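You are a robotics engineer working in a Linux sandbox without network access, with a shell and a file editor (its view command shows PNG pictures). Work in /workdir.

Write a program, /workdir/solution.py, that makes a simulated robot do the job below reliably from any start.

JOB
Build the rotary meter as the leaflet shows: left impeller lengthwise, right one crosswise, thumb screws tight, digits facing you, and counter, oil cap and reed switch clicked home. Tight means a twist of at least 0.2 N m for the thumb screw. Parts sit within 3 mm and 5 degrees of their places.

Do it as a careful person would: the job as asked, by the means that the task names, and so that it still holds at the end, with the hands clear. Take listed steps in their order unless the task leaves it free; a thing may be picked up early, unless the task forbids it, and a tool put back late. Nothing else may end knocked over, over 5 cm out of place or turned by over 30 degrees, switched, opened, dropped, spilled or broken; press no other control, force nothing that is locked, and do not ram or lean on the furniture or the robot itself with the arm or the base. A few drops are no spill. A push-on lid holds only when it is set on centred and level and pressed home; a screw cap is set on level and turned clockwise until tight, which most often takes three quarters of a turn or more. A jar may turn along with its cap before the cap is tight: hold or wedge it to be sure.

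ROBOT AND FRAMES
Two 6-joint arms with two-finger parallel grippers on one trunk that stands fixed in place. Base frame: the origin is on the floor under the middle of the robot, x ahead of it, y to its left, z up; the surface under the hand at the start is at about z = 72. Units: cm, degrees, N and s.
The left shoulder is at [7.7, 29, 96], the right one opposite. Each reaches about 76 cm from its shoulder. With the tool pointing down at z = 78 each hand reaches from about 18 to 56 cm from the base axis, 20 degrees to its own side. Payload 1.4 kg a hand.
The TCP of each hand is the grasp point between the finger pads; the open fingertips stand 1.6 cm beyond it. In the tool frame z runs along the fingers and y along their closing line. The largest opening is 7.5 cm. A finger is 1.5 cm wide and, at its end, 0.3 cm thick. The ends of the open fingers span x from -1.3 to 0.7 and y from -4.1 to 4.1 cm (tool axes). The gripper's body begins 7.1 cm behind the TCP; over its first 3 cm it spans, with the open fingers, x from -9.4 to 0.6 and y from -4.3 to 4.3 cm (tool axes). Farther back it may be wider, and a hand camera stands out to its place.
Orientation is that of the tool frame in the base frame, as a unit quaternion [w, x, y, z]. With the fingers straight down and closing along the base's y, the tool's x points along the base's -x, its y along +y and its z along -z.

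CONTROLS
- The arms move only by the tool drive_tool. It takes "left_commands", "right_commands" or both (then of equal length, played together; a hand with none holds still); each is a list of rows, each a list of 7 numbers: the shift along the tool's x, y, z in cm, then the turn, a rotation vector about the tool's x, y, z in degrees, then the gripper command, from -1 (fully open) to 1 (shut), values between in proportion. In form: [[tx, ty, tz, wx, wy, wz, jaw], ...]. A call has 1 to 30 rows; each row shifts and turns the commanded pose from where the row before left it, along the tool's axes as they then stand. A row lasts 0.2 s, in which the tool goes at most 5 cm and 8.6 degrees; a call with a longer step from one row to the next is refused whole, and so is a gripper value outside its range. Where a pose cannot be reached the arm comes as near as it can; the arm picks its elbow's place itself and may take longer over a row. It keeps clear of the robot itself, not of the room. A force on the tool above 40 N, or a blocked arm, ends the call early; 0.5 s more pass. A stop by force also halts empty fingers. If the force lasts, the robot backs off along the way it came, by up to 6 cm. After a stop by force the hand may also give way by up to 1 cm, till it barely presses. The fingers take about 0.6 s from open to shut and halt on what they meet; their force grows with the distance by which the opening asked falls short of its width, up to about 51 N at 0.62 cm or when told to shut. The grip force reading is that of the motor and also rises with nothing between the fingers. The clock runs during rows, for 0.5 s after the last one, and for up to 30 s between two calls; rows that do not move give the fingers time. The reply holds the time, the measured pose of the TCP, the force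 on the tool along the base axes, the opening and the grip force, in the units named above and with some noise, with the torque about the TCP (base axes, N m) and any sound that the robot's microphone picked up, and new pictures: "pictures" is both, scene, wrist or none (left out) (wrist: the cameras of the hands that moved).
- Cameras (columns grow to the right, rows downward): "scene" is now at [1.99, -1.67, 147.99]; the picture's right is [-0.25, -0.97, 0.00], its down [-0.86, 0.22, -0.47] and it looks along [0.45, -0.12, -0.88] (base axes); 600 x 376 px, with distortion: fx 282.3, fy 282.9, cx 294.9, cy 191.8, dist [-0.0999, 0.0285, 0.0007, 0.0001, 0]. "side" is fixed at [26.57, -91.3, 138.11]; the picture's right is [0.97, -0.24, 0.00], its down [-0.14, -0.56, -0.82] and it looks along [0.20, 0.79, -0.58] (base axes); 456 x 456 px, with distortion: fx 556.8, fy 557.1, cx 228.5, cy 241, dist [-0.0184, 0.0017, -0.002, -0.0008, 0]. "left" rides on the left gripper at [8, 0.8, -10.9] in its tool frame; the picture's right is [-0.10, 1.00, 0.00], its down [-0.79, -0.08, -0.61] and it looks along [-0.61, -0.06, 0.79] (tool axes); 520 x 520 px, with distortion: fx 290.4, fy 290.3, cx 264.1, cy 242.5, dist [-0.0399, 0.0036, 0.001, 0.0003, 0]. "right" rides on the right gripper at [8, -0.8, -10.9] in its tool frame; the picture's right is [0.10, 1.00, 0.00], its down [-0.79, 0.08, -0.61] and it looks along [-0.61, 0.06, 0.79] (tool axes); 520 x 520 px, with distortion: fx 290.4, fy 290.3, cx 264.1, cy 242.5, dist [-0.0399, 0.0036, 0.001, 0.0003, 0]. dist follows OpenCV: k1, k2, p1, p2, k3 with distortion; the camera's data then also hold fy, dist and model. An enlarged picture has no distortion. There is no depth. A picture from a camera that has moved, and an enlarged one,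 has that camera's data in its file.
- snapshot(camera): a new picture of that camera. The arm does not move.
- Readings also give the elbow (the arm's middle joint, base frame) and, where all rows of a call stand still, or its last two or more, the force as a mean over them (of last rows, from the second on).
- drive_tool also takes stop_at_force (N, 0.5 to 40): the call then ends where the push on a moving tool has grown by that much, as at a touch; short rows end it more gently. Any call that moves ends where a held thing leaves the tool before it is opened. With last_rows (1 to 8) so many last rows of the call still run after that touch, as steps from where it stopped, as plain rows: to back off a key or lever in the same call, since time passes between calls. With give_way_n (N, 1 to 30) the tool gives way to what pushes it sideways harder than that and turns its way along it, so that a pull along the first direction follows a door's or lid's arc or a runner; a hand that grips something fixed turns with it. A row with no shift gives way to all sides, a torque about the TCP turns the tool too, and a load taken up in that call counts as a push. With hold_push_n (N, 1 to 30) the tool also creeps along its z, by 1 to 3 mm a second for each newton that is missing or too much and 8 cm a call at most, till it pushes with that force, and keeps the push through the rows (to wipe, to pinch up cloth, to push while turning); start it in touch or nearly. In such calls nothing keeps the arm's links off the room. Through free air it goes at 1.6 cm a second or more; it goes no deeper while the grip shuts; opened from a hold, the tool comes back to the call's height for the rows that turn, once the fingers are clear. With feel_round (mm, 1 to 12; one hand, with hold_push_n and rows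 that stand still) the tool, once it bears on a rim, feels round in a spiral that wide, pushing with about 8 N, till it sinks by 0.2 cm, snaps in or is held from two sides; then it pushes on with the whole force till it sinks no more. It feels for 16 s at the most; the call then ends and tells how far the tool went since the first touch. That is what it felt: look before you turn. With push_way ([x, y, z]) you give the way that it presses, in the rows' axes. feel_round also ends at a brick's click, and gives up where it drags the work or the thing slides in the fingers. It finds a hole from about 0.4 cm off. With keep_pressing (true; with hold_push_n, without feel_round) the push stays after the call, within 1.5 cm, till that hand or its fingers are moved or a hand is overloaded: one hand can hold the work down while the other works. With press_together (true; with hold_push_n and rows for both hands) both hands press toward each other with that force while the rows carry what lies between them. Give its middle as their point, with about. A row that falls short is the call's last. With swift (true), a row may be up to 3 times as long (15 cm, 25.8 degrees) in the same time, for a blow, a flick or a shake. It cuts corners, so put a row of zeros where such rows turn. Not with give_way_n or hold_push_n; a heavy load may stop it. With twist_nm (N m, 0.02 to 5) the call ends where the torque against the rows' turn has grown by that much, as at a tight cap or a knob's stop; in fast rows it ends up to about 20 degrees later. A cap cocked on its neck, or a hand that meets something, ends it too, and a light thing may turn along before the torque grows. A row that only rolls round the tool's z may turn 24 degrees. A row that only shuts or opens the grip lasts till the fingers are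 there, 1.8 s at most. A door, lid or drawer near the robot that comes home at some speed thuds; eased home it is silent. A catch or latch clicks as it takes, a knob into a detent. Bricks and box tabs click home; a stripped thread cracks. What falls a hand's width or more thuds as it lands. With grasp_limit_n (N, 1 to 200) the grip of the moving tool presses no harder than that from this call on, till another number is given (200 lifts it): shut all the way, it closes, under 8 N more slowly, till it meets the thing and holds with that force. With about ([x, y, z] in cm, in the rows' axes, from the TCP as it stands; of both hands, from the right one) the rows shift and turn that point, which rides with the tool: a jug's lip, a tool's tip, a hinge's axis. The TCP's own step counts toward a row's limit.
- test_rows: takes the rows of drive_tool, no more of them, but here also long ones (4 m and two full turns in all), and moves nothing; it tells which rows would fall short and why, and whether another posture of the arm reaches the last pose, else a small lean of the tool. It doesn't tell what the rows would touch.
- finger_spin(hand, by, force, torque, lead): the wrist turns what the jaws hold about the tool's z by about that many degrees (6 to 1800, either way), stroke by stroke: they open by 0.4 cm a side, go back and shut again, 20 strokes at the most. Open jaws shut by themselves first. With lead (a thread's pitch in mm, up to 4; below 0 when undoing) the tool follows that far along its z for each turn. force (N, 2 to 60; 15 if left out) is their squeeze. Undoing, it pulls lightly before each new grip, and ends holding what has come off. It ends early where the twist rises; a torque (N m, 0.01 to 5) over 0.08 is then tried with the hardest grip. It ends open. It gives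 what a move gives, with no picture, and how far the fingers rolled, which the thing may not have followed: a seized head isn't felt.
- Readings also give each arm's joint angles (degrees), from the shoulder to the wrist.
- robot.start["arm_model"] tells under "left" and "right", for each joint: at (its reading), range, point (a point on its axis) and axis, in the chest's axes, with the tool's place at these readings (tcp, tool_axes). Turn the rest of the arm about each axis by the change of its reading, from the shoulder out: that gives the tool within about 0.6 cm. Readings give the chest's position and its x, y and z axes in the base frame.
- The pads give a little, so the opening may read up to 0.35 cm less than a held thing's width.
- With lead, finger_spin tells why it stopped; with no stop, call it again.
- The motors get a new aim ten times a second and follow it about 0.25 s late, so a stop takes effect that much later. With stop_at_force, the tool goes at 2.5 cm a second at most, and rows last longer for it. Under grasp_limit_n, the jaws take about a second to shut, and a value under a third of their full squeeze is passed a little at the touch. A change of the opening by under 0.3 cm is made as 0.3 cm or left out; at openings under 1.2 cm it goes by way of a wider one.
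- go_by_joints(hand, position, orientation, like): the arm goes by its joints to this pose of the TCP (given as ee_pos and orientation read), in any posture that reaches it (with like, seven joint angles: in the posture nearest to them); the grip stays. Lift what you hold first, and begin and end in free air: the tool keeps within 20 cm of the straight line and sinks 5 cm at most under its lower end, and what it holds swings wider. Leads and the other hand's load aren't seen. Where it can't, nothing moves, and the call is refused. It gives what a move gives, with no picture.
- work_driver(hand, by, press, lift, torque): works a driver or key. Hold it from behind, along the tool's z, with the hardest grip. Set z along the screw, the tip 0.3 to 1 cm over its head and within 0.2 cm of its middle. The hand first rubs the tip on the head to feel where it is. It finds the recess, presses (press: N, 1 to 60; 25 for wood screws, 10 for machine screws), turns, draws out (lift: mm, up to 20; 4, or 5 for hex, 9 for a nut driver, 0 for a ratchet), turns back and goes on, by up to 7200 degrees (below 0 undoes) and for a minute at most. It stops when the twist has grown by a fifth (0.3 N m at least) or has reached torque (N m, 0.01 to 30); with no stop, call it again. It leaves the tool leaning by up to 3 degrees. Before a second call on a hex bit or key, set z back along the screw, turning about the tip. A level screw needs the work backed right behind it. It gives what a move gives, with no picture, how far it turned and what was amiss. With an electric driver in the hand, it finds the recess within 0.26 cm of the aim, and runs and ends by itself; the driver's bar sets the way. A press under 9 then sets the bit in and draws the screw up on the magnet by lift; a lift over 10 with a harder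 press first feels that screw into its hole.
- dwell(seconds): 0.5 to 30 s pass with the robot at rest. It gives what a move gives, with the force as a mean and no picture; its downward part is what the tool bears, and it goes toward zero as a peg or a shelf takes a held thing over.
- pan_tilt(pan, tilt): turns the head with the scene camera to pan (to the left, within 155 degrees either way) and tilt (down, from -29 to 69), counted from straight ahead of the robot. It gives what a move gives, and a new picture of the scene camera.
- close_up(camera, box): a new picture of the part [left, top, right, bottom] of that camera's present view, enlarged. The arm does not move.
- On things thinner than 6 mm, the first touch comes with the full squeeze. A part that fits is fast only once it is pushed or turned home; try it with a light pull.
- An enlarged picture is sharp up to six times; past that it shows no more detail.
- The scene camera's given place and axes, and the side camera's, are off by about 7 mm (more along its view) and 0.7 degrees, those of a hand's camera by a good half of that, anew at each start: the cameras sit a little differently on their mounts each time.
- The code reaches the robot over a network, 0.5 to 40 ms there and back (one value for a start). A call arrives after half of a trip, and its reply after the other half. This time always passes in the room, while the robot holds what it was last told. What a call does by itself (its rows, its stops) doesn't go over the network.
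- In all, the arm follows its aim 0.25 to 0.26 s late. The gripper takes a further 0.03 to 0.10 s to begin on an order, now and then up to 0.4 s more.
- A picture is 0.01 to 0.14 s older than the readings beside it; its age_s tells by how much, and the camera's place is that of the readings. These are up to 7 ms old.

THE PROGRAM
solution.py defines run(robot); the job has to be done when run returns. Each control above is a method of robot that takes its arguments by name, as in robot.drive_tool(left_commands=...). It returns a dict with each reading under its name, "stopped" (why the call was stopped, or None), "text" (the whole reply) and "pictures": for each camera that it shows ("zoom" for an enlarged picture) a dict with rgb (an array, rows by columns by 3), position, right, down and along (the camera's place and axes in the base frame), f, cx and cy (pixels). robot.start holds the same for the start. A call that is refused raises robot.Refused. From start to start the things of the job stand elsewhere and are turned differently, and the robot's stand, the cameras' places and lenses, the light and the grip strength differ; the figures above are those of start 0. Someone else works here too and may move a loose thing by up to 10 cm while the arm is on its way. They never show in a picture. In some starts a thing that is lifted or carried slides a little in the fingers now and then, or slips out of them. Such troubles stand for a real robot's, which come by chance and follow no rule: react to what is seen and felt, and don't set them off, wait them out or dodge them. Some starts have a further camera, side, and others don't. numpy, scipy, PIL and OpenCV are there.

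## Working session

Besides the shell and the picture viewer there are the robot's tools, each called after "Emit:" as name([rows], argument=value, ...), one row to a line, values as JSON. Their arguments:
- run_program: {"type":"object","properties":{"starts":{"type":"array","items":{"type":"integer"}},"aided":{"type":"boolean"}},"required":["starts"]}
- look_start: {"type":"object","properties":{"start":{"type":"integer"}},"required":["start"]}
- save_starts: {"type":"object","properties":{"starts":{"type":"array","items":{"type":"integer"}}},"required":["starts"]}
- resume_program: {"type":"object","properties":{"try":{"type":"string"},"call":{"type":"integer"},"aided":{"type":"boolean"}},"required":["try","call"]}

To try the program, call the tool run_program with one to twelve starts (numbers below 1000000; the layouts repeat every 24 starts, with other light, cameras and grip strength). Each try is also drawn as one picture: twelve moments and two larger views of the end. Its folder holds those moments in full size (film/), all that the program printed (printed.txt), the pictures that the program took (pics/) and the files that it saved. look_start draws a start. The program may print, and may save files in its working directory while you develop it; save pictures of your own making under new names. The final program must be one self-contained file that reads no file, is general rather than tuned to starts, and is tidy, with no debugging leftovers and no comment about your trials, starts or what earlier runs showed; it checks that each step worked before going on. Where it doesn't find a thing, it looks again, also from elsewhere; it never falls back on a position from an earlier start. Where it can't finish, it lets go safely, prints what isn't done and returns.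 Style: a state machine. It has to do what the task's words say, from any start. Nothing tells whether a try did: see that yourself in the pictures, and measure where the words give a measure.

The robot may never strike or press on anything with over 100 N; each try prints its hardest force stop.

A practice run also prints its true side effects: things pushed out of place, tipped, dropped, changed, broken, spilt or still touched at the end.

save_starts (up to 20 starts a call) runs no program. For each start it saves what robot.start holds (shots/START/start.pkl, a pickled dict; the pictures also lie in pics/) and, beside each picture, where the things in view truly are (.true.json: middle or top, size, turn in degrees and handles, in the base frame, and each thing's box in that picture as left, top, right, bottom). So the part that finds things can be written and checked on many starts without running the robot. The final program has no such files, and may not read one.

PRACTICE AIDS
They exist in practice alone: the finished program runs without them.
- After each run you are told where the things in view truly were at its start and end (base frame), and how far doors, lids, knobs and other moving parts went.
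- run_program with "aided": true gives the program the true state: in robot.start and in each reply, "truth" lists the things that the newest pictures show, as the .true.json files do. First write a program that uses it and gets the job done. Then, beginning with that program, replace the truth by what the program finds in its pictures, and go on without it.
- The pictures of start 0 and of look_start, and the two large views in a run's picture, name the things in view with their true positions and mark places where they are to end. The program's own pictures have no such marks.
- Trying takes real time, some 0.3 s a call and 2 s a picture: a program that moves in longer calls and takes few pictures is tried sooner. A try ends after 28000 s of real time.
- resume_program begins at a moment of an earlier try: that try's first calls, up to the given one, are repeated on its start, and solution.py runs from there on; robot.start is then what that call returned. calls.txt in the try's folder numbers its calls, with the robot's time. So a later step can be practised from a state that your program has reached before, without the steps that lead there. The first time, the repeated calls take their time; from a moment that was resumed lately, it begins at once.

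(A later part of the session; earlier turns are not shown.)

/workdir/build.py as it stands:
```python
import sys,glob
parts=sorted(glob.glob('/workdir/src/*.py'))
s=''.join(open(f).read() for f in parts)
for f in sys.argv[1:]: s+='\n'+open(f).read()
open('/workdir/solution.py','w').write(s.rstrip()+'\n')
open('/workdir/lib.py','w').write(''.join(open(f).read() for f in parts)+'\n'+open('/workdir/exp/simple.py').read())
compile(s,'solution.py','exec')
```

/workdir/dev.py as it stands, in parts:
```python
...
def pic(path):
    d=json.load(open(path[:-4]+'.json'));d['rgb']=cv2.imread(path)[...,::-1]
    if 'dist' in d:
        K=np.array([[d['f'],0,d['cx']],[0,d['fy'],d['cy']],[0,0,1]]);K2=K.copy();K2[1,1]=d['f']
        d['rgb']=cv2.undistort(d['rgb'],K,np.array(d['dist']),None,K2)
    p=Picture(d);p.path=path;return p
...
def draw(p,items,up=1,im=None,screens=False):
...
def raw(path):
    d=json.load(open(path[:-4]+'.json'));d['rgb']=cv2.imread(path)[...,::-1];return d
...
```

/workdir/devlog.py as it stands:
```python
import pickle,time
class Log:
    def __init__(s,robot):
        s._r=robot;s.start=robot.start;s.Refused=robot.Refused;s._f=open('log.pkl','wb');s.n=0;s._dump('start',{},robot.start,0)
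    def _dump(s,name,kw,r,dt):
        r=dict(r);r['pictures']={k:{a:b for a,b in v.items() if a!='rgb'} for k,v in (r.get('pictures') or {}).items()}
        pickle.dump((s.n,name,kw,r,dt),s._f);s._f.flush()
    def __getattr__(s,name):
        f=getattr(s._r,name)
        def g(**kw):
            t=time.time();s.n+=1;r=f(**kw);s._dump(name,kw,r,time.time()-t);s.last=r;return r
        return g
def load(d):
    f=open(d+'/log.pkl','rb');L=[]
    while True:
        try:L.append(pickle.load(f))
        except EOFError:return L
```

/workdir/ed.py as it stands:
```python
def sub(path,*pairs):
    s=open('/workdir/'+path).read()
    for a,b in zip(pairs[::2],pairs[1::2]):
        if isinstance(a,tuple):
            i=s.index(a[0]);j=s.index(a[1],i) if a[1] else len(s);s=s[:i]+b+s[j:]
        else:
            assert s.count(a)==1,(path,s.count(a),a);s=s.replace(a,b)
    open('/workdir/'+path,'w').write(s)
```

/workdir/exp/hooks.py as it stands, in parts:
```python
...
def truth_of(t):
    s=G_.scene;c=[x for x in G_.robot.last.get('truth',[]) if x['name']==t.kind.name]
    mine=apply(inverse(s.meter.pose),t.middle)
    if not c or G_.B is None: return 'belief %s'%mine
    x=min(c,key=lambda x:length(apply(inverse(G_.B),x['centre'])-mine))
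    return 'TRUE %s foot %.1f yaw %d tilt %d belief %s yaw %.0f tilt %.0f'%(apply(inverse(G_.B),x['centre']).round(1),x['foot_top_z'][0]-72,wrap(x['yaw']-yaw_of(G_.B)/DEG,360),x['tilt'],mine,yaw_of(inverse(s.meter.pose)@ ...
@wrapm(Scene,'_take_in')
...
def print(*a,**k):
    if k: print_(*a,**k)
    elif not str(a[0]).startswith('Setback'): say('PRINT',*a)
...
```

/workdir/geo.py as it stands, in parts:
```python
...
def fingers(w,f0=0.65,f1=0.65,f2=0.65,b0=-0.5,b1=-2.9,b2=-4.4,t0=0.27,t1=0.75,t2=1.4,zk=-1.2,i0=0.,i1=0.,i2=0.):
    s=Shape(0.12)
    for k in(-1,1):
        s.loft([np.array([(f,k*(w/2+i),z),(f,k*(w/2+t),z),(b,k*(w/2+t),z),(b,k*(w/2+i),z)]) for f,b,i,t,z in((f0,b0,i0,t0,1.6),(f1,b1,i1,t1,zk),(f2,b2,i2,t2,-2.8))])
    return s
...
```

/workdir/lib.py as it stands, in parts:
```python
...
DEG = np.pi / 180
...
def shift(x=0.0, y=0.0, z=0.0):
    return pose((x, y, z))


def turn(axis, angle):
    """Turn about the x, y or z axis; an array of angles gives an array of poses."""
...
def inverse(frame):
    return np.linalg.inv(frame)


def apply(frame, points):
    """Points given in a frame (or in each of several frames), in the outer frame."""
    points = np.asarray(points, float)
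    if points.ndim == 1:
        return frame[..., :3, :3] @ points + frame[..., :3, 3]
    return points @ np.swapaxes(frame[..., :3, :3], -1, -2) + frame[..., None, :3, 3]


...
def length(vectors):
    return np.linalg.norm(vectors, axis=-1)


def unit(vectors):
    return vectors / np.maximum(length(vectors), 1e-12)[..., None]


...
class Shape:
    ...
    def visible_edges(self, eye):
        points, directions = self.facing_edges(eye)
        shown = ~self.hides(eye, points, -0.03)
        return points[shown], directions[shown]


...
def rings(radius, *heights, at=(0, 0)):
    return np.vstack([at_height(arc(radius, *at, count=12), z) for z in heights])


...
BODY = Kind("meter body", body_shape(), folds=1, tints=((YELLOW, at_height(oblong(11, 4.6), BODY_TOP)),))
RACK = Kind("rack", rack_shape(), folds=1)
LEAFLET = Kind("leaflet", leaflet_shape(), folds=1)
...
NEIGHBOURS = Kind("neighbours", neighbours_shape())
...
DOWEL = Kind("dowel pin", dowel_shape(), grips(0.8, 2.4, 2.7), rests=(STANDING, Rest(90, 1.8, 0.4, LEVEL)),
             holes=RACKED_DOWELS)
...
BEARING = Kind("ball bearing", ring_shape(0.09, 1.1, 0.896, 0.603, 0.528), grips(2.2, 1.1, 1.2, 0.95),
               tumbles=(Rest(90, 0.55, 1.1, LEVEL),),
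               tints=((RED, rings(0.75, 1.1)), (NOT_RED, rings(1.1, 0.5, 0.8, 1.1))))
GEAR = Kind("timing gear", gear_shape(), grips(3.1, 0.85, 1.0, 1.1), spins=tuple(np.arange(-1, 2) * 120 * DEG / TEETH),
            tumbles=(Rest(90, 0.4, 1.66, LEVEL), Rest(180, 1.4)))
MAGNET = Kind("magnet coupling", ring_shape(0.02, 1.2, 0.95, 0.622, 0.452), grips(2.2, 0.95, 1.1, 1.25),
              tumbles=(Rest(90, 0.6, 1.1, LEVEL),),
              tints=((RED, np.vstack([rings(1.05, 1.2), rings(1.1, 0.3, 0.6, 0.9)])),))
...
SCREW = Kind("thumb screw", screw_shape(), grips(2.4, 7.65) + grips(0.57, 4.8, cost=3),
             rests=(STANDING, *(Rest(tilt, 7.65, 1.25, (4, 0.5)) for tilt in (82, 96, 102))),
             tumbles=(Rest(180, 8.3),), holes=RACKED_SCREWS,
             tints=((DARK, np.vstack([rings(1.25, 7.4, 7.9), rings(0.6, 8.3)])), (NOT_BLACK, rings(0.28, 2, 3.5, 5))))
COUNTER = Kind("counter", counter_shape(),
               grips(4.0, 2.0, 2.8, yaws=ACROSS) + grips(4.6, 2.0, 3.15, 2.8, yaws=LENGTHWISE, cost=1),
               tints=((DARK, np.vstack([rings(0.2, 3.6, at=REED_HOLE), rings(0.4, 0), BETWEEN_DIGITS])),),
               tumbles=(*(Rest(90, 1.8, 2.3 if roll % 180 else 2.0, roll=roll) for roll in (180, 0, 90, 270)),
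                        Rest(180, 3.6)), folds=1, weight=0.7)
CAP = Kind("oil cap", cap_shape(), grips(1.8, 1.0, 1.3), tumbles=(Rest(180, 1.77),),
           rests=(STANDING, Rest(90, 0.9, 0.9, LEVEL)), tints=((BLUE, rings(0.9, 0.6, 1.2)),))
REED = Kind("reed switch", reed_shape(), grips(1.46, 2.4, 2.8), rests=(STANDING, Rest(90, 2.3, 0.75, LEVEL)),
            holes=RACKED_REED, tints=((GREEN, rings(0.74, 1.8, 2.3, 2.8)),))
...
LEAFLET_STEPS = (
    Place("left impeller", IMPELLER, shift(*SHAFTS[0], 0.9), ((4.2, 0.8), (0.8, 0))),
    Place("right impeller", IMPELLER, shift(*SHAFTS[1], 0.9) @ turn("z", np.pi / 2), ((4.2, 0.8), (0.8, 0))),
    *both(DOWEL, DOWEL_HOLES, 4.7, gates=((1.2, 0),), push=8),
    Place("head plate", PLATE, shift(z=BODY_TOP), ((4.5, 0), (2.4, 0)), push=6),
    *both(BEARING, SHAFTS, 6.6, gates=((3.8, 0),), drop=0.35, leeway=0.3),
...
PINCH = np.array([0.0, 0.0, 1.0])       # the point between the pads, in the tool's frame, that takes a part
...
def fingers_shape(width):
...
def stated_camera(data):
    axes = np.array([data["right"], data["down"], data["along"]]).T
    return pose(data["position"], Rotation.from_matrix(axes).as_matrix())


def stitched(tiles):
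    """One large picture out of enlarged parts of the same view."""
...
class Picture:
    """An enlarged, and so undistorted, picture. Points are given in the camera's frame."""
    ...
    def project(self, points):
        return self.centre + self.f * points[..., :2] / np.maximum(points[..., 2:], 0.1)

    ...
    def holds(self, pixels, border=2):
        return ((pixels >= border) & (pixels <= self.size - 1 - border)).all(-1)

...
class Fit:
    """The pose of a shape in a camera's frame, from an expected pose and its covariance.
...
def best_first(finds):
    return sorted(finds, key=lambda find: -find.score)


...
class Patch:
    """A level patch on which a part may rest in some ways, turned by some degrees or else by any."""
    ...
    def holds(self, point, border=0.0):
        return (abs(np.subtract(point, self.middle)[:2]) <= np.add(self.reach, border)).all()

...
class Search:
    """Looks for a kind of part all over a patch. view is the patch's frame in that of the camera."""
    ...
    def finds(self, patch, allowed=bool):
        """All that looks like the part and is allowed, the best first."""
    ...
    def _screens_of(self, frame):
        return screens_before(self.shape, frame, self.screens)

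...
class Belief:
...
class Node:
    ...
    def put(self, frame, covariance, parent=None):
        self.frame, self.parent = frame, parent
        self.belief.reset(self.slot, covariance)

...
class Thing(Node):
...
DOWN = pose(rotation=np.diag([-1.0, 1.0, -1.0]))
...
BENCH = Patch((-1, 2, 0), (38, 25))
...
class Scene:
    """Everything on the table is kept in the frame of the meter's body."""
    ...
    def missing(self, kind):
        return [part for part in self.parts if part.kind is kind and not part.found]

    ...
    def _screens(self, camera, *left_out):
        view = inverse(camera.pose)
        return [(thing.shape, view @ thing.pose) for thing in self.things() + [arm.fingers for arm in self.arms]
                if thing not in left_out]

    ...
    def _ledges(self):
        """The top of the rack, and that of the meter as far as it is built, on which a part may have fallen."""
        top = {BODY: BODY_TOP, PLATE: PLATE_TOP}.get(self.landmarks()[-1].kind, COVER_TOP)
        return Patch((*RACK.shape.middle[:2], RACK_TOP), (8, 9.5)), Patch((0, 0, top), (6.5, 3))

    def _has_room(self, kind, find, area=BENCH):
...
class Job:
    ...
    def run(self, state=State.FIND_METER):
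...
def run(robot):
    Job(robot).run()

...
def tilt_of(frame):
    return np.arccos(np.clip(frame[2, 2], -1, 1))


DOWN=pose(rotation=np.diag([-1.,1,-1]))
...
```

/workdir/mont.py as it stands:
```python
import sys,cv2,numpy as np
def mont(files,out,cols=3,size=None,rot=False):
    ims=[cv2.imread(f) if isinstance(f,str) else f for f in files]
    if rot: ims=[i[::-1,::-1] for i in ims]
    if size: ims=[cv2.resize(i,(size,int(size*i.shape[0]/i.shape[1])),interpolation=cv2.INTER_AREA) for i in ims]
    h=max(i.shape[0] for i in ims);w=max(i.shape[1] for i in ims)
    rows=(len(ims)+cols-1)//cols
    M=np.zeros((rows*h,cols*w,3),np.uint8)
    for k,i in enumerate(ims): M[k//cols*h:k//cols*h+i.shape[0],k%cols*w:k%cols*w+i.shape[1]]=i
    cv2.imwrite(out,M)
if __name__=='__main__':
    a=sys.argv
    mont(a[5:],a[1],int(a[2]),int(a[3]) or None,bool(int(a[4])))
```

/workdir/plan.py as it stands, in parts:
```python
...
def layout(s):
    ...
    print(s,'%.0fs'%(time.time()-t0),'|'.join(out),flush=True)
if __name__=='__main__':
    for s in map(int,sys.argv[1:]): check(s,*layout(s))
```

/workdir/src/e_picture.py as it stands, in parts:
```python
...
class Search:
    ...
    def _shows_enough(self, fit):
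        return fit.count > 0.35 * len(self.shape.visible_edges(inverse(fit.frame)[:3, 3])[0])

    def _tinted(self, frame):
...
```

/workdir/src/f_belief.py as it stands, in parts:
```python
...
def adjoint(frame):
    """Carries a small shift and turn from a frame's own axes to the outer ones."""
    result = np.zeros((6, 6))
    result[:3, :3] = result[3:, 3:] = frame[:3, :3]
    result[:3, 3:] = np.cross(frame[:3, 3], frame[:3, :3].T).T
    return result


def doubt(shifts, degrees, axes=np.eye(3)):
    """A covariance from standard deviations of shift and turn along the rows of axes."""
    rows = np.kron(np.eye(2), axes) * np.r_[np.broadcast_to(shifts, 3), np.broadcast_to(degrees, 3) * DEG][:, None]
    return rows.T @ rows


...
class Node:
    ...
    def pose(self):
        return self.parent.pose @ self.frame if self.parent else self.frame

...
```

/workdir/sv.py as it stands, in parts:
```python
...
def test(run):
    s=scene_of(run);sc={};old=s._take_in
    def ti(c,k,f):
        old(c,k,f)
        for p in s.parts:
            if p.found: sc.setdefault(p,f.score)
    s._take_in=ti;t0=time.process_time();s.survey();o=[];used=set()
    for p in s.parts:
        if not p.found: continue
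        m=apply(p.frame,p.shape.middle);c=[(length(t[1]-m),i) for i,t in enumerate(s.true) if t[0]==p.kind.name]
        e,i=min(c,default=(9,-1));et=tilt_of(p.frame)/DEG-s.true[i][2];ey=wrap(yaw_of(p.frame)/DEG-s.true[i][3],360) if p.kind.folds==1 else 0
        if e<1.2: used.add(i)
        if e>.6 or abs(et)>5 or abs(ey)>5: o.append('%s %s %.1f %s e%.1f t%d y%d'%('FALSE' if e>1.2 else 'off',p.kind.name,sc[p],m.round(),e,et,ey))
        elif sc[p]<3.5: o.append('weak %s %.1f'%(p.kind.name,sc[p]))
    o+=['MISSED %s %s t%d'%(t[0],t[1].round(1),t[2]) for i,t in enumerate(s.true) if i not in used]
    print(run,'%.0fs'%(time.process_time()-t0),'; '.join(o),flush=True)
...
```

View /tmp/m.png

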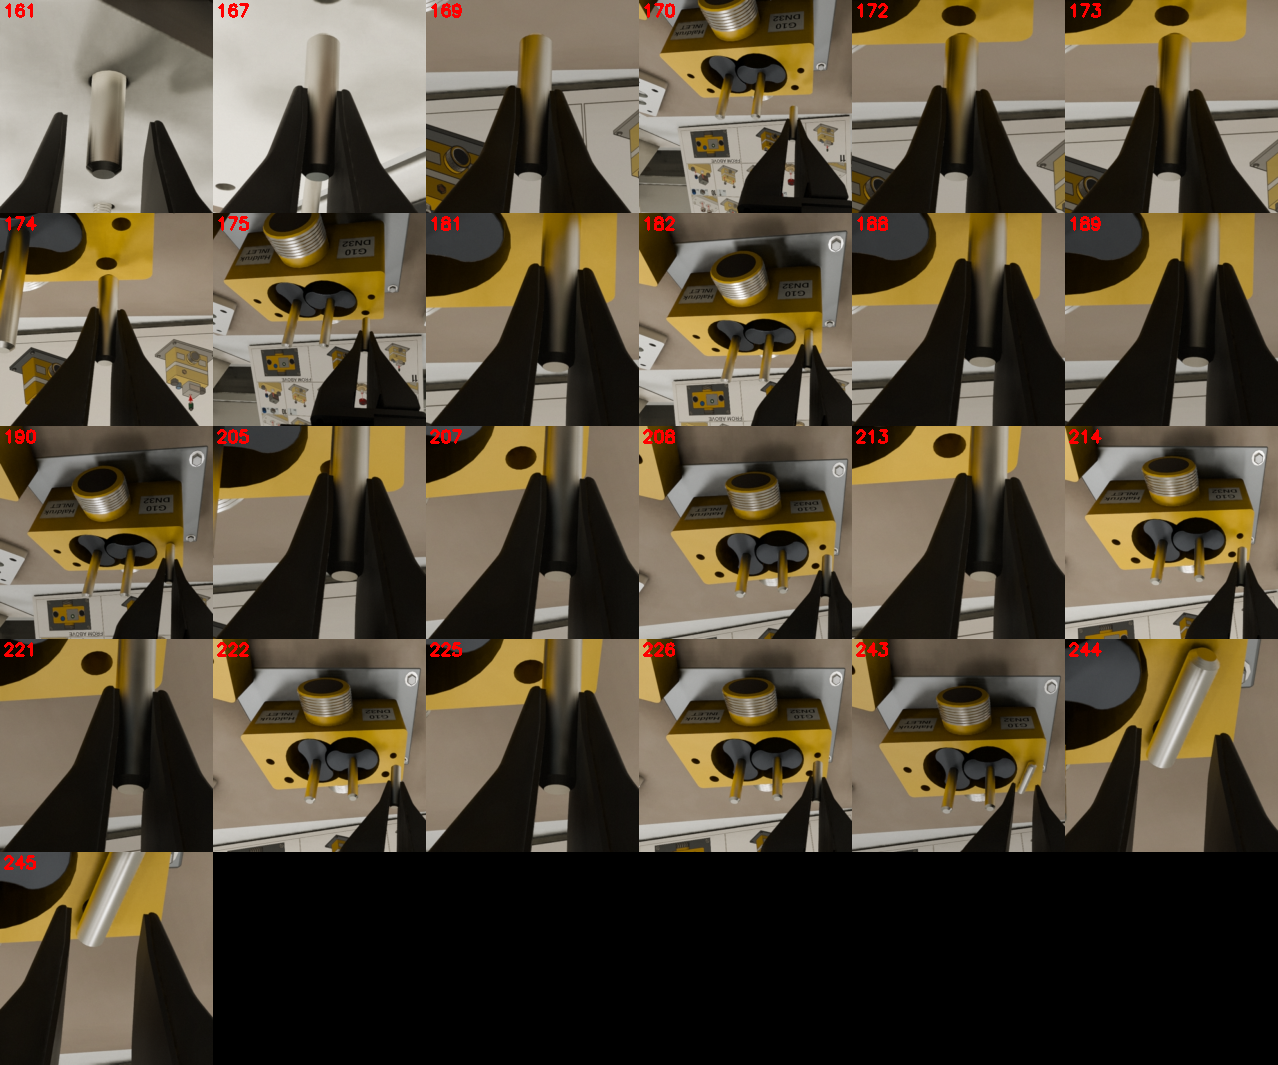

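```bash
cd /workdir; sed -n 100,158p src/f_belief.py; cat > /tmp/d1.py <<'E'
from dev import *
mount=stated_camera(dict(position=[8,-0.8,-10.9],right=[0.10,1,0],down=[-0.79,0.08,-0.61],along=[-0.61,0.06,0.79]))
d='runs/035_start147/pics/%d_zoom.png'
F=fingers_shape(0.76)
f=Fit(pic(d%170),F,inverse(mount),doubt(0.35,0.6));T=f.frame;print('fingers',f.match)
def slip(frame,size):
    change,root=adjoint(inverse(frame)@pose(PINCH)),np.sqrt(size)
    return change@doubt(0.06*np.r_[size,root,size],(1.5*root,2*size,2*root))@change.T
p=pic(d%169);best=None
for h in (2.4,2.7):
  for pitch in range(0,45,10):
    g=inverse(shift(z=h)@turn('y',-pitch*DEG)@DOWN@pose(-PINCH))
    f=Fit(p,DOWEL.shape,T@g,slip(g,2),[(F,T)])
    if best is None or f.match>best.match: best=f
g=inverse(T)@best.frame
def desc(f):
    h=inverse(T)@f.frame;return 'm %.2f merit %.2f n %d pitch %.0f pinch %s'%(f.match,f.merit,f.count,np.arctan2(h[0,2],-h[2,2])/DEG,apply(inverse(h),PINCH))
print(desc(best));ims=[]
for n,s in ((167,3),(169,3),(172,0),(173,3),(173,9),(174,9),(181,9),(188,9)):
    p=pic(d%n);pr=doubt(0.03,0.7)
    a=Fit(p,DOWEL.shape,T@g,pr,[(F,T)]);b=Fit(p,DOWEL.shape,T@g,pr+slip(g,s),[(F,T)])
    print(n,s,desc(a),'|',desc(b),'scale %.0f'%a.scale);ims.append(cv2.resize(draw(p,[(DOWEL.shape,a.frame),(DOWEL.shape,b.frame)]),(320,320)))
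cv2.imwrite('/tmp/m.png',np.vstack([np.hstack(ims[:4]),np.hstack(ims[4:])]))
E
PYTHONPATH=/workdir ./py /tmp/d1.py
```

```text
        return apply(self.pose, self.shape.corners)


class Camera(Node):
    SHARPEST = 6.0

    def __init__(self, robot, name, belief, frame, covariance, parent):
        super().__init__(belief, frame, covariance, parent)
        data = robot.start["pictures"][name]
        self.robot, self.name = robot, name
        self.size = np.array(data["rgb"].shape[1::-1], float)
        self.lens = np.array([[data["f"], 0, data["cx"]], [0, data.get("fy", data["f"]), data["cy"]], [0, 0, 1]])
        self.distortion = np.array(data.get("dist", np.zeros(5)), float)

    def pixels(self, points):
        """Where points of the base frame lie in the camera's full view."""
        seen = apply(inverse(self.pose), points)
        seen[:, 2] = np.maximum(seen[:, 2], length(seen[:, :2]) / 1.6)
        return cv2.projectPoints(seen, np.zeros(3), np.zeros(3), self.lens, self.distortion)[0][:, 0]

    def enlarged(self, middle, zoom):
        half = self.size / 2 / np.clip(zoom, 1.02, self.SHARPEST)
        middle = np.clip(middle, half + 0.5, self.size - 1.5 - half)
        box = np.r_[middle - half, middle + half].tolist()
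        return self.robot.close_up(camera=self.name, box=box)["pictures"]["zoom"]

    def picture_of(self, points, margin):
        """An enlarged picture that just holds some points, with a margin in cm."""
        pixels = np.clip(self.pixels(points), 0, self.size)
        border = margin * self.lens[0, 0] / length(points.mean(0) - self.pose[:3, 3])
        zoom = (self.size / (np.ptp(pixels, axis=0) + 2 * border)).min()
        return Picture(self.enlarged((pixels.min(0) + pixels.max(0)) / 2, zoom))

    def mosaic_of(self, points, zoom):
        """A picture of some points that is put together from enlarged ones."""
        pixels = np.clip(self.pixels(points), 0, self.size)
        stride = 0.93 * self.size / zoom
        counts = np.maximum(np.ceil(np.ptp(pixels, axis=0) / stride), 1)
        grid = itertools.product(*(np.arange(count) - (count - 1) / 2 for count in counts))
        middle = (pixels.min(0) + pixels.max(0)) / 2
        return Picture(stitched([self.enlarged(middle + stride * place, zoom) for place in grid]))


class Head:
    def __init__(self, robot, belief):
        self.robot, self.belief = robot, belief
        self.pose = stated_camera(robot.start["pictures"]["scene"])
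        self.camera = Camera(robot, "scene", belief, np.eye(4), doubt((0.5, 0.5, 0.9), 0.5), self)

    def jacobian(self):
        return np.zeros((6, len(self.belief.covariance)))

    def turn_to(self, point):
        x, y, z = point - self.pose[:3, 3]
        reply = self.robot.pan_tilt(pan=float(np.arctan2(y, x) / DEG),
                                    tilt=float(min(np.arctan2(-z, np.hypot(x, y)) / DEG, 68)))
        self.pose = stated_camera(reply["pictures"]["scene"])

Traceback (most recent call last):
  File "/tmp/d1.py", line 1, in <module>
    from dev import *
  File "/workdir/dev.py", line 2, in <module>
    from lib import *
  File "/workdir/lib.py", line 15, in <module>
    import cv2
ModuleNotFoundError: No module named 'cv2'
```

View /tmp/m.png

```text
The path /tmp/m.png does not exist. Please provide a valid path.
```

```bash
cd /workdir; cp /tmp/d1.py d1.py; ./py d1.py
```

```text
fingers 0.7676201865409786
m 0.62 merit 0.60 n 70 pitch -34 pinch [0.06 0.   2.45]
167 3 m 0.55 merit 0.54 n 68 pitch -34 pinch [0.07 0.   2.44] | m 0.56 merit 0.54 n 68 pitch -32 pinch [0.36 0.04 2.29] scale 102
169 3 m 0.62 merit 0.62 n 68 pitch -34 pinch [0.07 0.01 2.44] | m 0.64 merit 0.64 n 68 pitch -33 pinch [0.08 0.01 2.44] scale 101
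172 0 m 0.51 merit 0.51 n 68 pitch -34 pinch [ 0.06 -0.    2.45] | m 0.51 merit 0.51 n 68 pitch -34 pinch [ 0.06 -0.    2.45] scale 102
173 3 m 0.53 merit 0.53 n 68 pitch -34 pinch [ 0.06 -0.    2.45] | m 0.52 merit 0.51 n 68 pitch -34 pinch [0.07 0.01 2.44] scale 102
173 9 m 0.53 merit 0.53 n 68 pitch -34 pinch [ 0.06 -0.    2.45] | m 0.60 merit 0.52 n 68 pitch 7 pinch [-0.99  0.45  3.48] scale 102
174 9 m 0.49 merit 0.49 n 68 pitch -34 pinch [ 0.06 -0.    2.45] | m 0.45 merit 0.45 n 68 pitch -31 pinch [0.44 0.05 2.25] scale 63
181 9 m 0.57 merit 0.57 n 57 pitch -34 pinch [0.06 0.01 2.44] | m 0.65 merit 0.65 n 57 pitch -29 pinch [0.55 0.04 2.16] scale 115
188 9 m 0.57 merit 0.57 n 54 pitch -34 pinch [0.07 0.01 2.44] | m 0.61 merit 0.60 n 54 pitch -46 pinch [ 0.03 -0.03  2.09] scale 115
```

View /tmp/m.png

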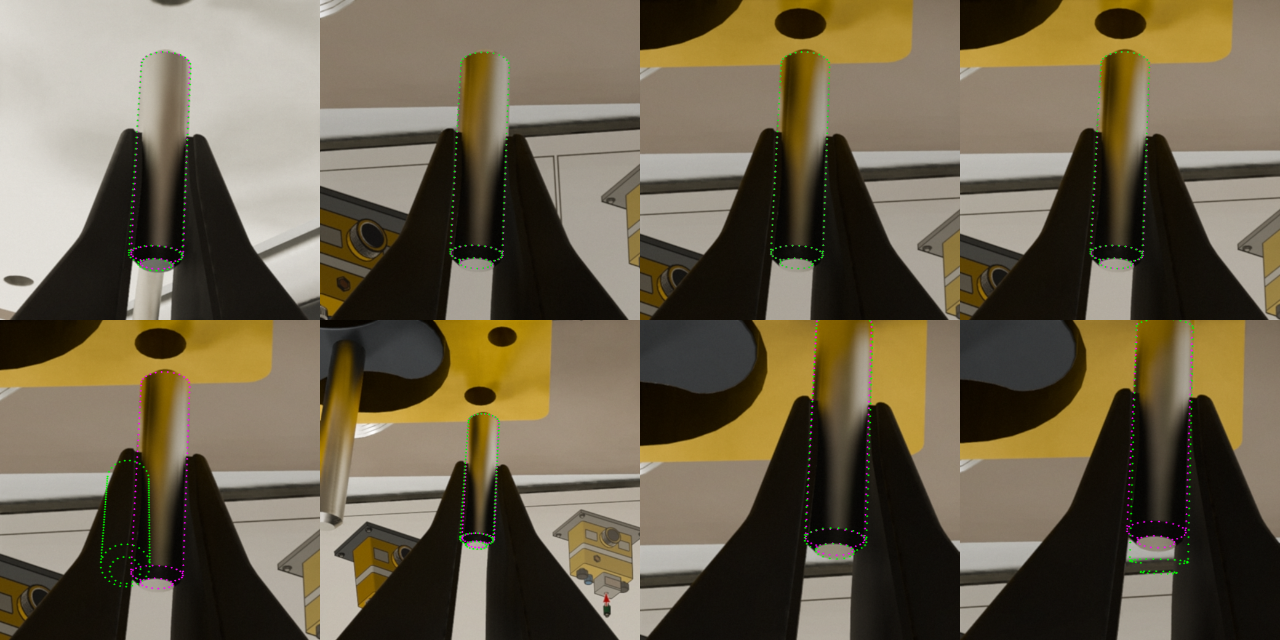

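```bash
cd /workdir; cat > d2.py <<'E'
from dev import *
import types
def fake_scene(run,nums,B,nbuilt,width=7.5,side='right'):
    R=[raw('runs/%s/pics/%03d_zoom.png'%(run.replace('_','_start'),n)) for n in nums]
    p=Picture(stitched(R));C=stated_camera(R[0]);head=C[2,3]>135
    sc=Scene.__new__(Scene);sc.belief=Belief()
    sc.meter,sc.rack,sc.neighbours,sc.leaflet=(Thing(sc.belief,k) for k in (BODY,RACK,NEIGHBOURS,LEAFLET))
    sc.parts=[Thing(sc.belief,pl.kind) for pl in LEAFLET_STEPS if not pl.thread];sc.mistaken=[];sc.shunned=[]
    sc.meter.put(B,doubt(.01,.01));sc.meter.found=True
    for t in (sc.rack,sc.neighbours): t.put(np.eye(4),doubt(.01,.01),sc.meter);t.found=True
    for t,pl in list(zip(sc.parts,[pl for pl in LEAFLET_STEPS if not pl.thread]))[:nbuilt]:
        t.put(pl.frame,doubt(.01,.01),sc.meter);t.found=True;t.built=pl
    sc.arms=[]
    if not head:
        m=1 if side=='right' else -1
        mount=stated_camera(dict(position=[8,-0.8*m,-10.9],right=[0.10*m,1,0],down=[-0.79,0.08*m,-0.61],along=[-0.61,0.06*m,0.79]))
        sc.arms=[types.SimpleNamespace(fingers=types.SimpleNamespace(shape=fingers_shape(width),pose=None))]
    E=inverse(C)@B;ch=adjoint(inverse(E))
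    scr=[(t.shape,inverse(C)@t.pose) for t in sc.parts if t.built]
    f=Fit(p,BODY.shape,E,ch@(doubt(.7,.7) if head else doubt(.8,3))@ch.T,scr)
    C=B@inverse(f.frame)
    if not head: sc.arms[0].fingers.pose=C@inverse(mount)
    cam=types.SimpleNamespace(pose=C);sc.head=types.SimpleNamespace(camera=cam if head else None)
    return sc,cam,p,f.match
def all_finds(sc,cam,p,kind,area,fallen=True):
    view=inverse(cam.pose)@sc.meter.pose
    levels=[Patch(l.middle,l.reach,r) for l in (area,*sc._ledges()[:1+fallen]) for r in (kind.rests,*zip(kind.tumbles*fallen))]
    s=Search(p,view,kind,sc._screens(cam));al=functools.partial(sc._has_room,kind,area=area)
    return view,s,[f for f in best_first(f for q in levels if area.holds(q.middle,q.reach) for f in s.finds(q,al)) if sc._has_room(kind,f)]
def tile(p,kind,T,txt):
    im=draw(p,[(kind.shape,T)]);m=apply(T,kind.shape.middle);u,v=p.project(m);r=p.f*1.6*kind.shape.radius/m[2]
    M=np.array([[80/r,0,80-u*80/r],[0,80/r,80-v*80/r]]);t=cv2.warpAffine(im,M,(160,160),flags=cv2.INTER_AREA);cv2.putText(t,txt,(2,14),0,.45,(0,0,255),1);return t
def sheet(T):
    while len(T)%8: T.append(T[0]*0)
    cv2.imwrite('/tmp/m.png',np.vstack([np.hstack(T[i:i+8]) for i in range(0,len(T),8)]))
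if __name__=='__main__':
    B=shift(46.5,-10.5,72)@turn('z',-90*DEG);T=[]
    for nums,area in ((range(361,370),BENCH),(range(382,386),Patch((-8,0,0),(13,13))),((393,394),Patch((-2,0,0),(13,13))),((404,405),Patch((-13,8,0),(13,13))),((413,414),Patch((-2,-1,0),(13,13)))):
        sc,cam,p,m=fake_scene('035_151',nums,B,8);t=time.time()
        view,s,F=all_finds(sc,cam,p,GEAR,area);print(nums,'body %.2f'%m,'%.0fs'%(time.time()-t))
        for f in F[:5]:
            fit=Fit(p,GEAR.shape,view@f.frame,doubt(.01,.1),s._screens_of(view@f.frame))
            print('  %.1f m %.2f n %d/%d'%(f.score,fit.match,fit.count,len(GEAR.shape.visible_edges(inverse(fit.frame)[:3,3])[0])),apply(f.frame,GEAR.shape.middle),'tilt %.0f'%(tilt_of(f.frame)/DEG));T.append(tile(p,GEAR,view@f.frame,'%d %.1f'%(nums[0],f.score)))
    sheet(T)
E
./py d2.py
```

```text
range(361, 370) body 0.53 19s
  9.3 m 0.81 n 301/301 [-6.37 -1.06  8.95] tilt 92
  8.0 m 0.72 n 370/370 [-21.48 -13.71   0.7 ] tilt 0
  7.9 m 0.72 n 370/370 [-21.48 -13.71   0.71] tilt 0
  7.7 m 0.70 n 301/301 [ 26.96 -14.98   1.66] tilt 91
  7.3 m 0.69 n 301/301 [ 27.19 -14.78   1.65] tilt 91
range(382, 386) body 0.76 25s
  7.7 m 0.68 n 303/303 [-16.66   2.5    3.25] tilt 93
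  7.2 m 0.34 n 303/303 [-16.66   2.48   3.26] tilt 93
  6.7 m 0.68 n 294/303 [-0.13 -1.03  8.95] tilt 92
  5.3 m 0.68 n 303/303 [-16.65   2.52   3.22] tilt 93
  5.3 m 0.54 n 326/326 [-0.49 -2.03  8.98] tilt 88
(393, 394) body 0.77 21s
  5.8 m 0.64 n 332/332 [-15.65   7.12   3.29] tilt 89
  5.7 m 0.28 n 301/108 [-15.09   6.74   3.25] tilt 92
  5.6 m 0.63 n 281/301 [ 0.72 -1.39  8.93] tilt 90
  5.4 m 0.63 n 301/301 [-15.94   6.11   3.2 ] tilt 93
  5.2 m 0.61 n 100/108 [-0.19 -1.4   8.97] tilt 87
(404, 405) body 0.59 26s
  7.0 m 0.71 n 330/330 [-1.15 -2.72  8.98] tilt 90
  6.5 m 0.71 n 336/336 [-17.84  20.89   1.71] tilt 86
  6.4 m 0.66 n 330/330 [-0.74 -2.69  8.95] tilt 89
  6.4 m 0.67 n 330/330 [-0.83 -2.69  8.97] tilt 89
  6.1 m 0.67 n 329/329 [-1.79 -2.76  9.  ] tilt 90
(413, 414) body 0.80 24s
  4.7 m 0.57 n 248/301 [-16.01   8.04   3.24] tilt 91
  4.7 m 0.59 n 301/318 [ 0.68 -1.31  8.98] tilt 88
  4.6 m 0.60 n 297/297 [-15.89   5.43   3.25] tilt 93
  4.5 m 0.64 n 209/303 [-15.78   8.21   3.26] tilt 91
  4.4 m 0.70 n 153/299 [-3.34  2.02  8.94] tilt 97
```

View /tmp/m.png

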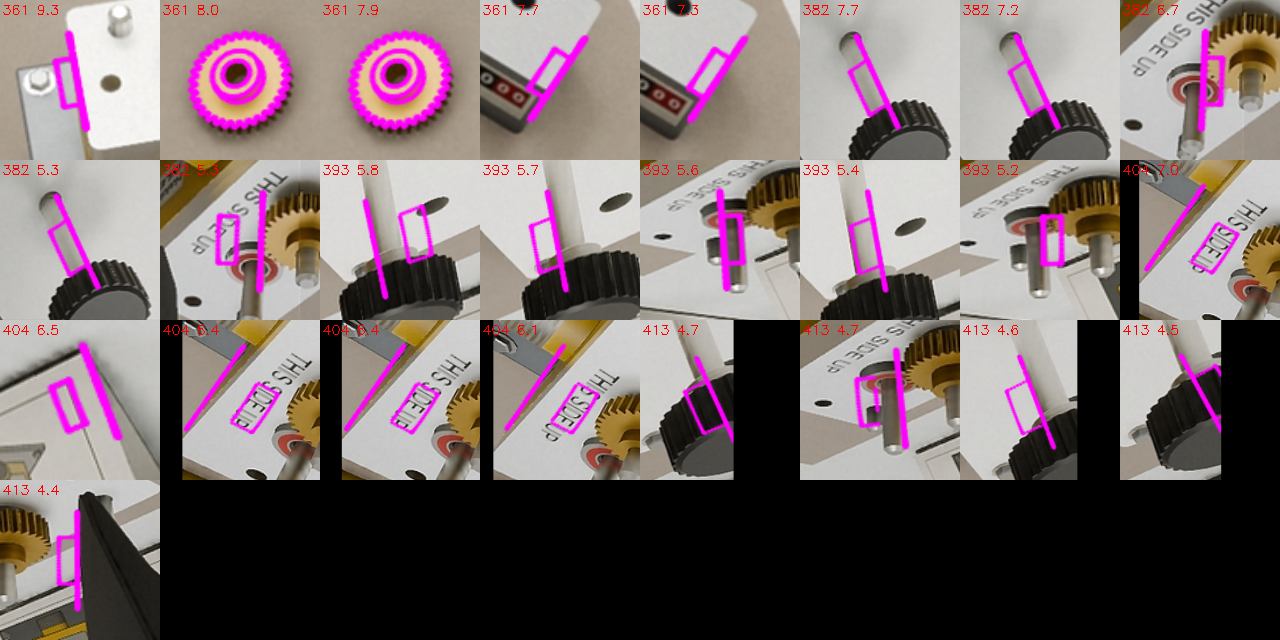

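```bash
cd /workdir; cat > d3.py <<'E'
from d2 import *
from plan import layout
def survey_nums(run):
    N=[int(f.split('/')[-1].split('_')[0]) for f in sorted(glob.glob('runs/%s/pics/0[01]*zoom.json'%run.replace('_','_start')))]
    F={n:json.load(open('runs/%s/pics/%03d_zoom.json'%(run.replace('_','_start'),n)))['f'] for n in N}
    N=[int(f.split('/')[-1].split('_')[0]) for f in sorted(glob.glob('runs/%s/pics/0[012]*zoom.json'%run.replace('_','_start')))]
    f0=F[12];return [n for n in N if abs(json.load(open('runs/%s/pics/%03d_zoom.json'%(run.replace('_','_start'),n)))['f']/f0-1)<0.08 and n<24 and json.load(open('runs/%s/pics/%03d_zoom.json'%(run.replace('_','_start'),n)))['position'][2]>135]
if __name__=='__main__':
  for d in sorted(glob.glob('runs/03[245]_start*'))[int(sys.argv[1])::2]:
    run=d.split('/')[-1].replace('start','');s=int(run[4:]);B,known,st=layout(s%24)
    try: sc,cam,p,m=fake_scene(run,survey_nums(run),B,0)
    except Exception as e: print(run,e);continue
    view=inverse(cam.pose)@B;out=[]
    for n,f in known:
        if n!='timing gear': continue
        fit=Fit(p,GEAR.shape,view@f,doubt((.5,.5,.05),.5),sc._screens(cam),GEAR.spins)
        if fit.match<.5: out.append('-');continue
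        def val(P,w):
            c,r=np.clip(p.project(apply(fit.frame,P)).round().astype(int),0,p.size-1).T;return p.tone[r,c]@w
        out.append('gear %s mat %s'%(np.percentile(val(rings(1.25,.8),(.5,.5,-1)),(20,40)),np.percentile(val(rings(2.6,0),(.5,.5,-1)),(60,))))
    print(run,*out,flush=True)
E
(./py d3.py 0 > /tmp/a.txt 2>&1 &  ./py d3.py 1 > /tmp/b.txt 2>&1; wait); cat /tmp/a.txt /tmp/b.txt
```

```text
032_120 gear [0.22 0.22] mat [0.09] gear [0.28 0.29] mat [0.09]
032_122 gear [0.13 0.13] mat [0.08] gear [0.06 0.06] mat [0.08]
032_124 gear [0.26 0.27] mat [0.17] gear [0.38 0.39] mat [0.16]
032_126 gear [0.28 0.31] mat [0.1] gear [0.18 0.18] mat [0.11]
032_128 gear [0.57 0.59] mat [0.15] gear [0.13 0.15] mat [0.16]
032_130 gear [0.09 0.09] mat [0.09] gear [0.14 0.16] mat [0.08]
034_132 gear [0.75 0.81] mat [0.14] gear [0.24 0.26] mat [0.13]
034_134 - -
034_136 gear [0.23 0.24] mat [0.12] gear [0.27 0.3 ] mat [0.11]
034_138 - gear [0.24 0.25] mat [0.13]
034_140 gear [0.65 0.68] mat [0.13] gear [0.26 0.28] mat [0.12]
034_142 gear [0.34 0.36] mat [0.1] gear [0.47 0.5 ] mat [0.09]
035_144 gear [0.28 0.28] mat [0.17] gear [0.39 0.4 ] mat [0.17]
035_146 gear [0.22 0.22] mat [0.14] gear [0.1  0.11] mat [0.14]
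035_148 gear [0.54 0.57] mat [0.18] gear [0.86 0.91] mat [0.17]
035_150 gear [0.22 0.24] mat [0.09] gear [0.12 0.12] mat [0.1]
035_152 gear [0.35 0.35] mat [0.05] gear [0.08 0.09] mat [0.06]
035_154 gear [0.14 0.14] mat [0.06] gear [0.26 0.27] mat [0.05]
032_121 - -
032_123 gear [0.28 0.3 ] mat [0.12] gear [0.17 0.17] mat [0.12]
032_125 gear [0.23 0.23] mat [0.12] gear [0.22 0.22] mat [0.11]
032_127 gear [-0.  0.] mat [0.1] -
032_129 gear [0.09 0.1 ] mat [0.04] gear [0.03 0.04] mat [0.04]
032_131 - -
034_133 - -
034_135 gear [0.28 0.3 ] mat [0.17] -
034_137 - -
034_139 gear [0.42 0.43] mat [0.09] gear [0.22 0.23] mat [0.1]
034_141 - gear [0.   0.19] mat [0.14]
034_143 gear [0.09 0.1 ] mat [0.13] gear [0.83 0.85] mat [0.13]
035_145 gear [0.22 0.23] mat [0.2] gear [0.47 0.47] mat [0.2]
035_147 gear [0.33 0.35] mat [0.15] gear [0.21 0.23] mat [0.16]
035_149 gear [0.23 0.23] mat [0.13] gear [0.19 0.19] mat [0.13]
035_151 gear [0.1  0.11] mat [0.12] gear [0.28 0.28] mat [0.12]
035_153 gear [0.3  0.32] mat [0.13] gear [0.21 0.21] mat [0.13]
035_155 gear [0.06 0.17] mat [0.19] gear [0.11 0.12] mat [0.11]
```

```bash
cd /workdir; cat > /tmp/e.py <<'E'
from ed import sub
sub('src/e_picture.py',
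'''        return fit.count > 0.35 * len(self.shape.visible_edges(inverse(fit.frame)[:3, 3])[0])
''','''        """Seen edge on, the teeth of a gear are a mere line, which would fit anywhere."""
        eye = inverse(fit.frame)[:3, 3]
        edge_on = self.kind is GEAR and abs(unit(eye - self.shape.middle)[2]) < 0.35
        return fit.count > 0.35 * len(self.shape.visible_edges(eye)[0]) and not edge_on
''')
E
PYTHONPATH=/workdir python3 /tmp/e.py; python3 build.py; cat > d4.py <<'E'
from d3 import *
cases=[('035_151',range(361,370),None,8,'right'),('035_151',range(382,386),(-8,0),8,'right'),('035_151',(393,394),(-2,0),8,'right'),('035_151',(404,405),(-13,8),8,'right'),
 ('035_147',(249,250),(-4.6,1.8),2,'right'),('035_147',range(305,314),None,3,'right'),('035_147',(302,303),(-15,10),3,'right'),('035_149',None,None,0,'')]
T=[]
for run,nums,spot,nb,side in cases[int(sys.argv[1])::2]:
    s=int(run[4:]);B,known,st=layout(s%24)
    sc,cam,p,m=fake_scene(run,nums or survey_nums(run),B,nb,side=side);area=Patch((*spot,0),(13,13)) if spot else BENCH
    loose=[]
    for n,f in known:
        if n=='leaflet': sc.leaflet.put(f,doubt(.1,.1),sc.meter);sc.leaflet.found=True
        for t in sc.missing(KIND[n])[:1]:
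            if n=='timing gear' and s==151 and f[0,3]>0: continue
            t.put(f,doubt(.1,.1),sc.meter);t.found=True;loose.append(t)
    print(run,nums,'body %.2f'%m,flush=True)
    for kind in (GEAR,DOWEL,BEARING,MAGNET,CAP,REED,COUNTER,SCREW):
        mine=[t for t in loose if t.kind is kind]
        for t in mine: t.found=False
        t0=time.time();view,S,F=all_finds(sc,cam,p,kind,area)
        for t in mine: t.found=True
        true=lambda f:any(length(apply(t.frame-f.frame,kind.shape.middle))<1.2 for t in mine)
        tr=[f for f in F if true(f)];ph=[]
        for f in F:
            if not true(f) and all(length(apply(g.frame-f.frame,kind.shape.middle))>.7 for g in ph): ph.append(f)
        print('  ',kind.name,'%.0fs true'%(time.time()-t0),['%.1f t%.0f'%(f.score,tilt_of(f.frame)/DEG) for f in tr[:1]],'false',len(ph),['%.1f t%.0f z%.0f'%(f.score,tilt_of(f.frame)/DEG,f.frame[2,3]) for f in ph[:3]],flush=True)
        for f in ph[:2]:
            if f.score>2.3: T.append(tile(p,kind,view@f.frame,'%s %s %.1f'%(nums[0] if nums else s,kind.name[:5],f.score)))
sheet(T);import shutil;shutil.copy('/tmp/m.png','/tmp/m%s.png'%sys.argv[1])
E
(timeout 400 ./py d4.py 0 > /tmp/a.txt 2>&1 & timeout 400 ./py d4.py 1 > /tmp/b.txt 2>&1; wait); cat /tmp/a.txt /tmp/b.txt
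```

```text
035_151 range(361, 370) body 0.53
   timing gear 19s true ['8.0 t0'] false 2 ['2.3 t0 z2', '2.2 t180 z3']
   dowel pin 7s true [] false 17 ['3.8 t93 z0', '2.8 t90 z0', '2.4 t89 z0']
   ball bearing 6s true [] false 0 []
   magnet coupling 5s true ['3.9 t1'] false 0 []
   oil cap 3s true ['5.8 t0'] false 0 []
   reed switch 6s true ['5.7 t0'] false 0 []
   counter 38s true ['10.5 t0'] false 3 ['4.7 t89 z10', '3.7 t90 z2', '2.7 t90 z2']
   thumb screw 16s true [] false 2 ['4.0 t2 z2', '3.2 t0 z2']
035_151 (393, 394) body 0.77
   timing gear 19s true [] false 0 []
   dowel pin 7s true [] false 1 ['4.3 t90 z2']
   ball bearing 7s true [] false 1 ['2.2 t94 z8']
   magnet coupling 7s true ['7.2 t1'] false 2 ['1.4 t90 z8', '1.3 t89 z8']
   oil cap 2s true [] false 0 []
   reed switch 10s true [] false 0 []
   counter 67s true [] false 6 ['2.2 t88 z2', '2.1 t90 z9', '2.0 t90 z10']
   thumb screw 29s true [] false 2 ['2.5 t81 z2', '2.0 t99 z10']
035_147 (249, 250) body 0.75
   timing gear 25s true [] false 0 []
   dowel pin 7s true [] false 10 ['3.5 t89 z6', '3.1 t92 z6', '2.4 t91 z6']
   ball bearing 9s true [] false 0 []
   magnet coupling 8s true [] false 0 []
   oil cap 4s true [] false 0 []
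   reed switch 13s true ['8.0 t0'] false 0 []
   counter 69s true [] false 5 ['2.6 t90 z8', '2.5 t90 z8', '2.5 t0 z6']
035_151 range(382, 386) body 0.76
   timing gear 26s true [] false 1 ['2.1 t180 z3']
   dowel pin 7s true [] false 8 ['3.1 t90 z0', '2.6 t90 z0', '1.9 t90 z2']
   ball bearing 6s true [] false 0 []
   magnet coupling 6s true ['6.6 t1'] false 0 []
   oil cap 1s true [] false 0 []
   reed switch 7s true [] false 1 ['2.4 t0 z7']
   counter 70s true [] false 3 ['2.9 t89 z10', '2.3 t1 z7', '2.3 t90 z10']
   thumb screw 30s true [] false 3 ['3.5 t97 z9', '3.2 t105 z3', '2.1 t100 z3']
035_151 (404, 405) body 0.59
   timing gear 33s true [] false 1 ['1.8 t180 z3']
   dowel pin 8s true [] false 12 ['4.2 t90 z2', '3.3 t0 z7', '3.2 t90 z8']
   ball bearing 4s true [] false 0 []
   magnet coupling 4s true [] false 0 []
   oil cap 0s true [] false 0 []
   reed switch 7s true [] false 0 []
   counter 76s true [] false 2 ['2.6 t90 z10', '1.9 t90 z9']
   thumb screw 28s true [] false 3 ['3.9 t1 z2', '2.1 t95 z9', '2.1 t89 z1']
035_147 range(305, 314) body 0.77
   timing gear 19s true ['8.1 t0'] false 3 ['2.8 t0 z2', '2.4 t180 z3', '2.3 t89 z8']
   dowel pin 7s true [] false 15 ['4.0 t90 z6', '3.4 t0 z6', '3.2 t90 z0']
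   ball bearing 7s true ['6.1 t0'] false 0 []
   magnet coupling 7s true ['3.2 t0'] false 0 []
   oil cap 3s true ['6.0 t0'] false 0 []
   reed switch 8s true ['5.7 t0'] false 1 ['1.9 t89 z1']
```

```bash
cd /workdir; pgrep -af "d4.py"; diff sol_v3.py solution.py
```

```text
956c956,959
<         return fit.count > 0.35 * len(self.shape.visible_edges(inverse(fit.frame)[:3, 3])[0])
---
>         """Seen edge on, the teeth of a gear are a mere line, which would fit anywhere."""
>         eye = inverse(fit.frame)[:3, 3]
>         edge_on = self.kind is GEAR and abs(unit(eye - self.shape.middle)[2]) < 0.35
>         return fit.count > 0.35 * len(self.shape.visible_edges(eye)[0]) and not edge_on
```

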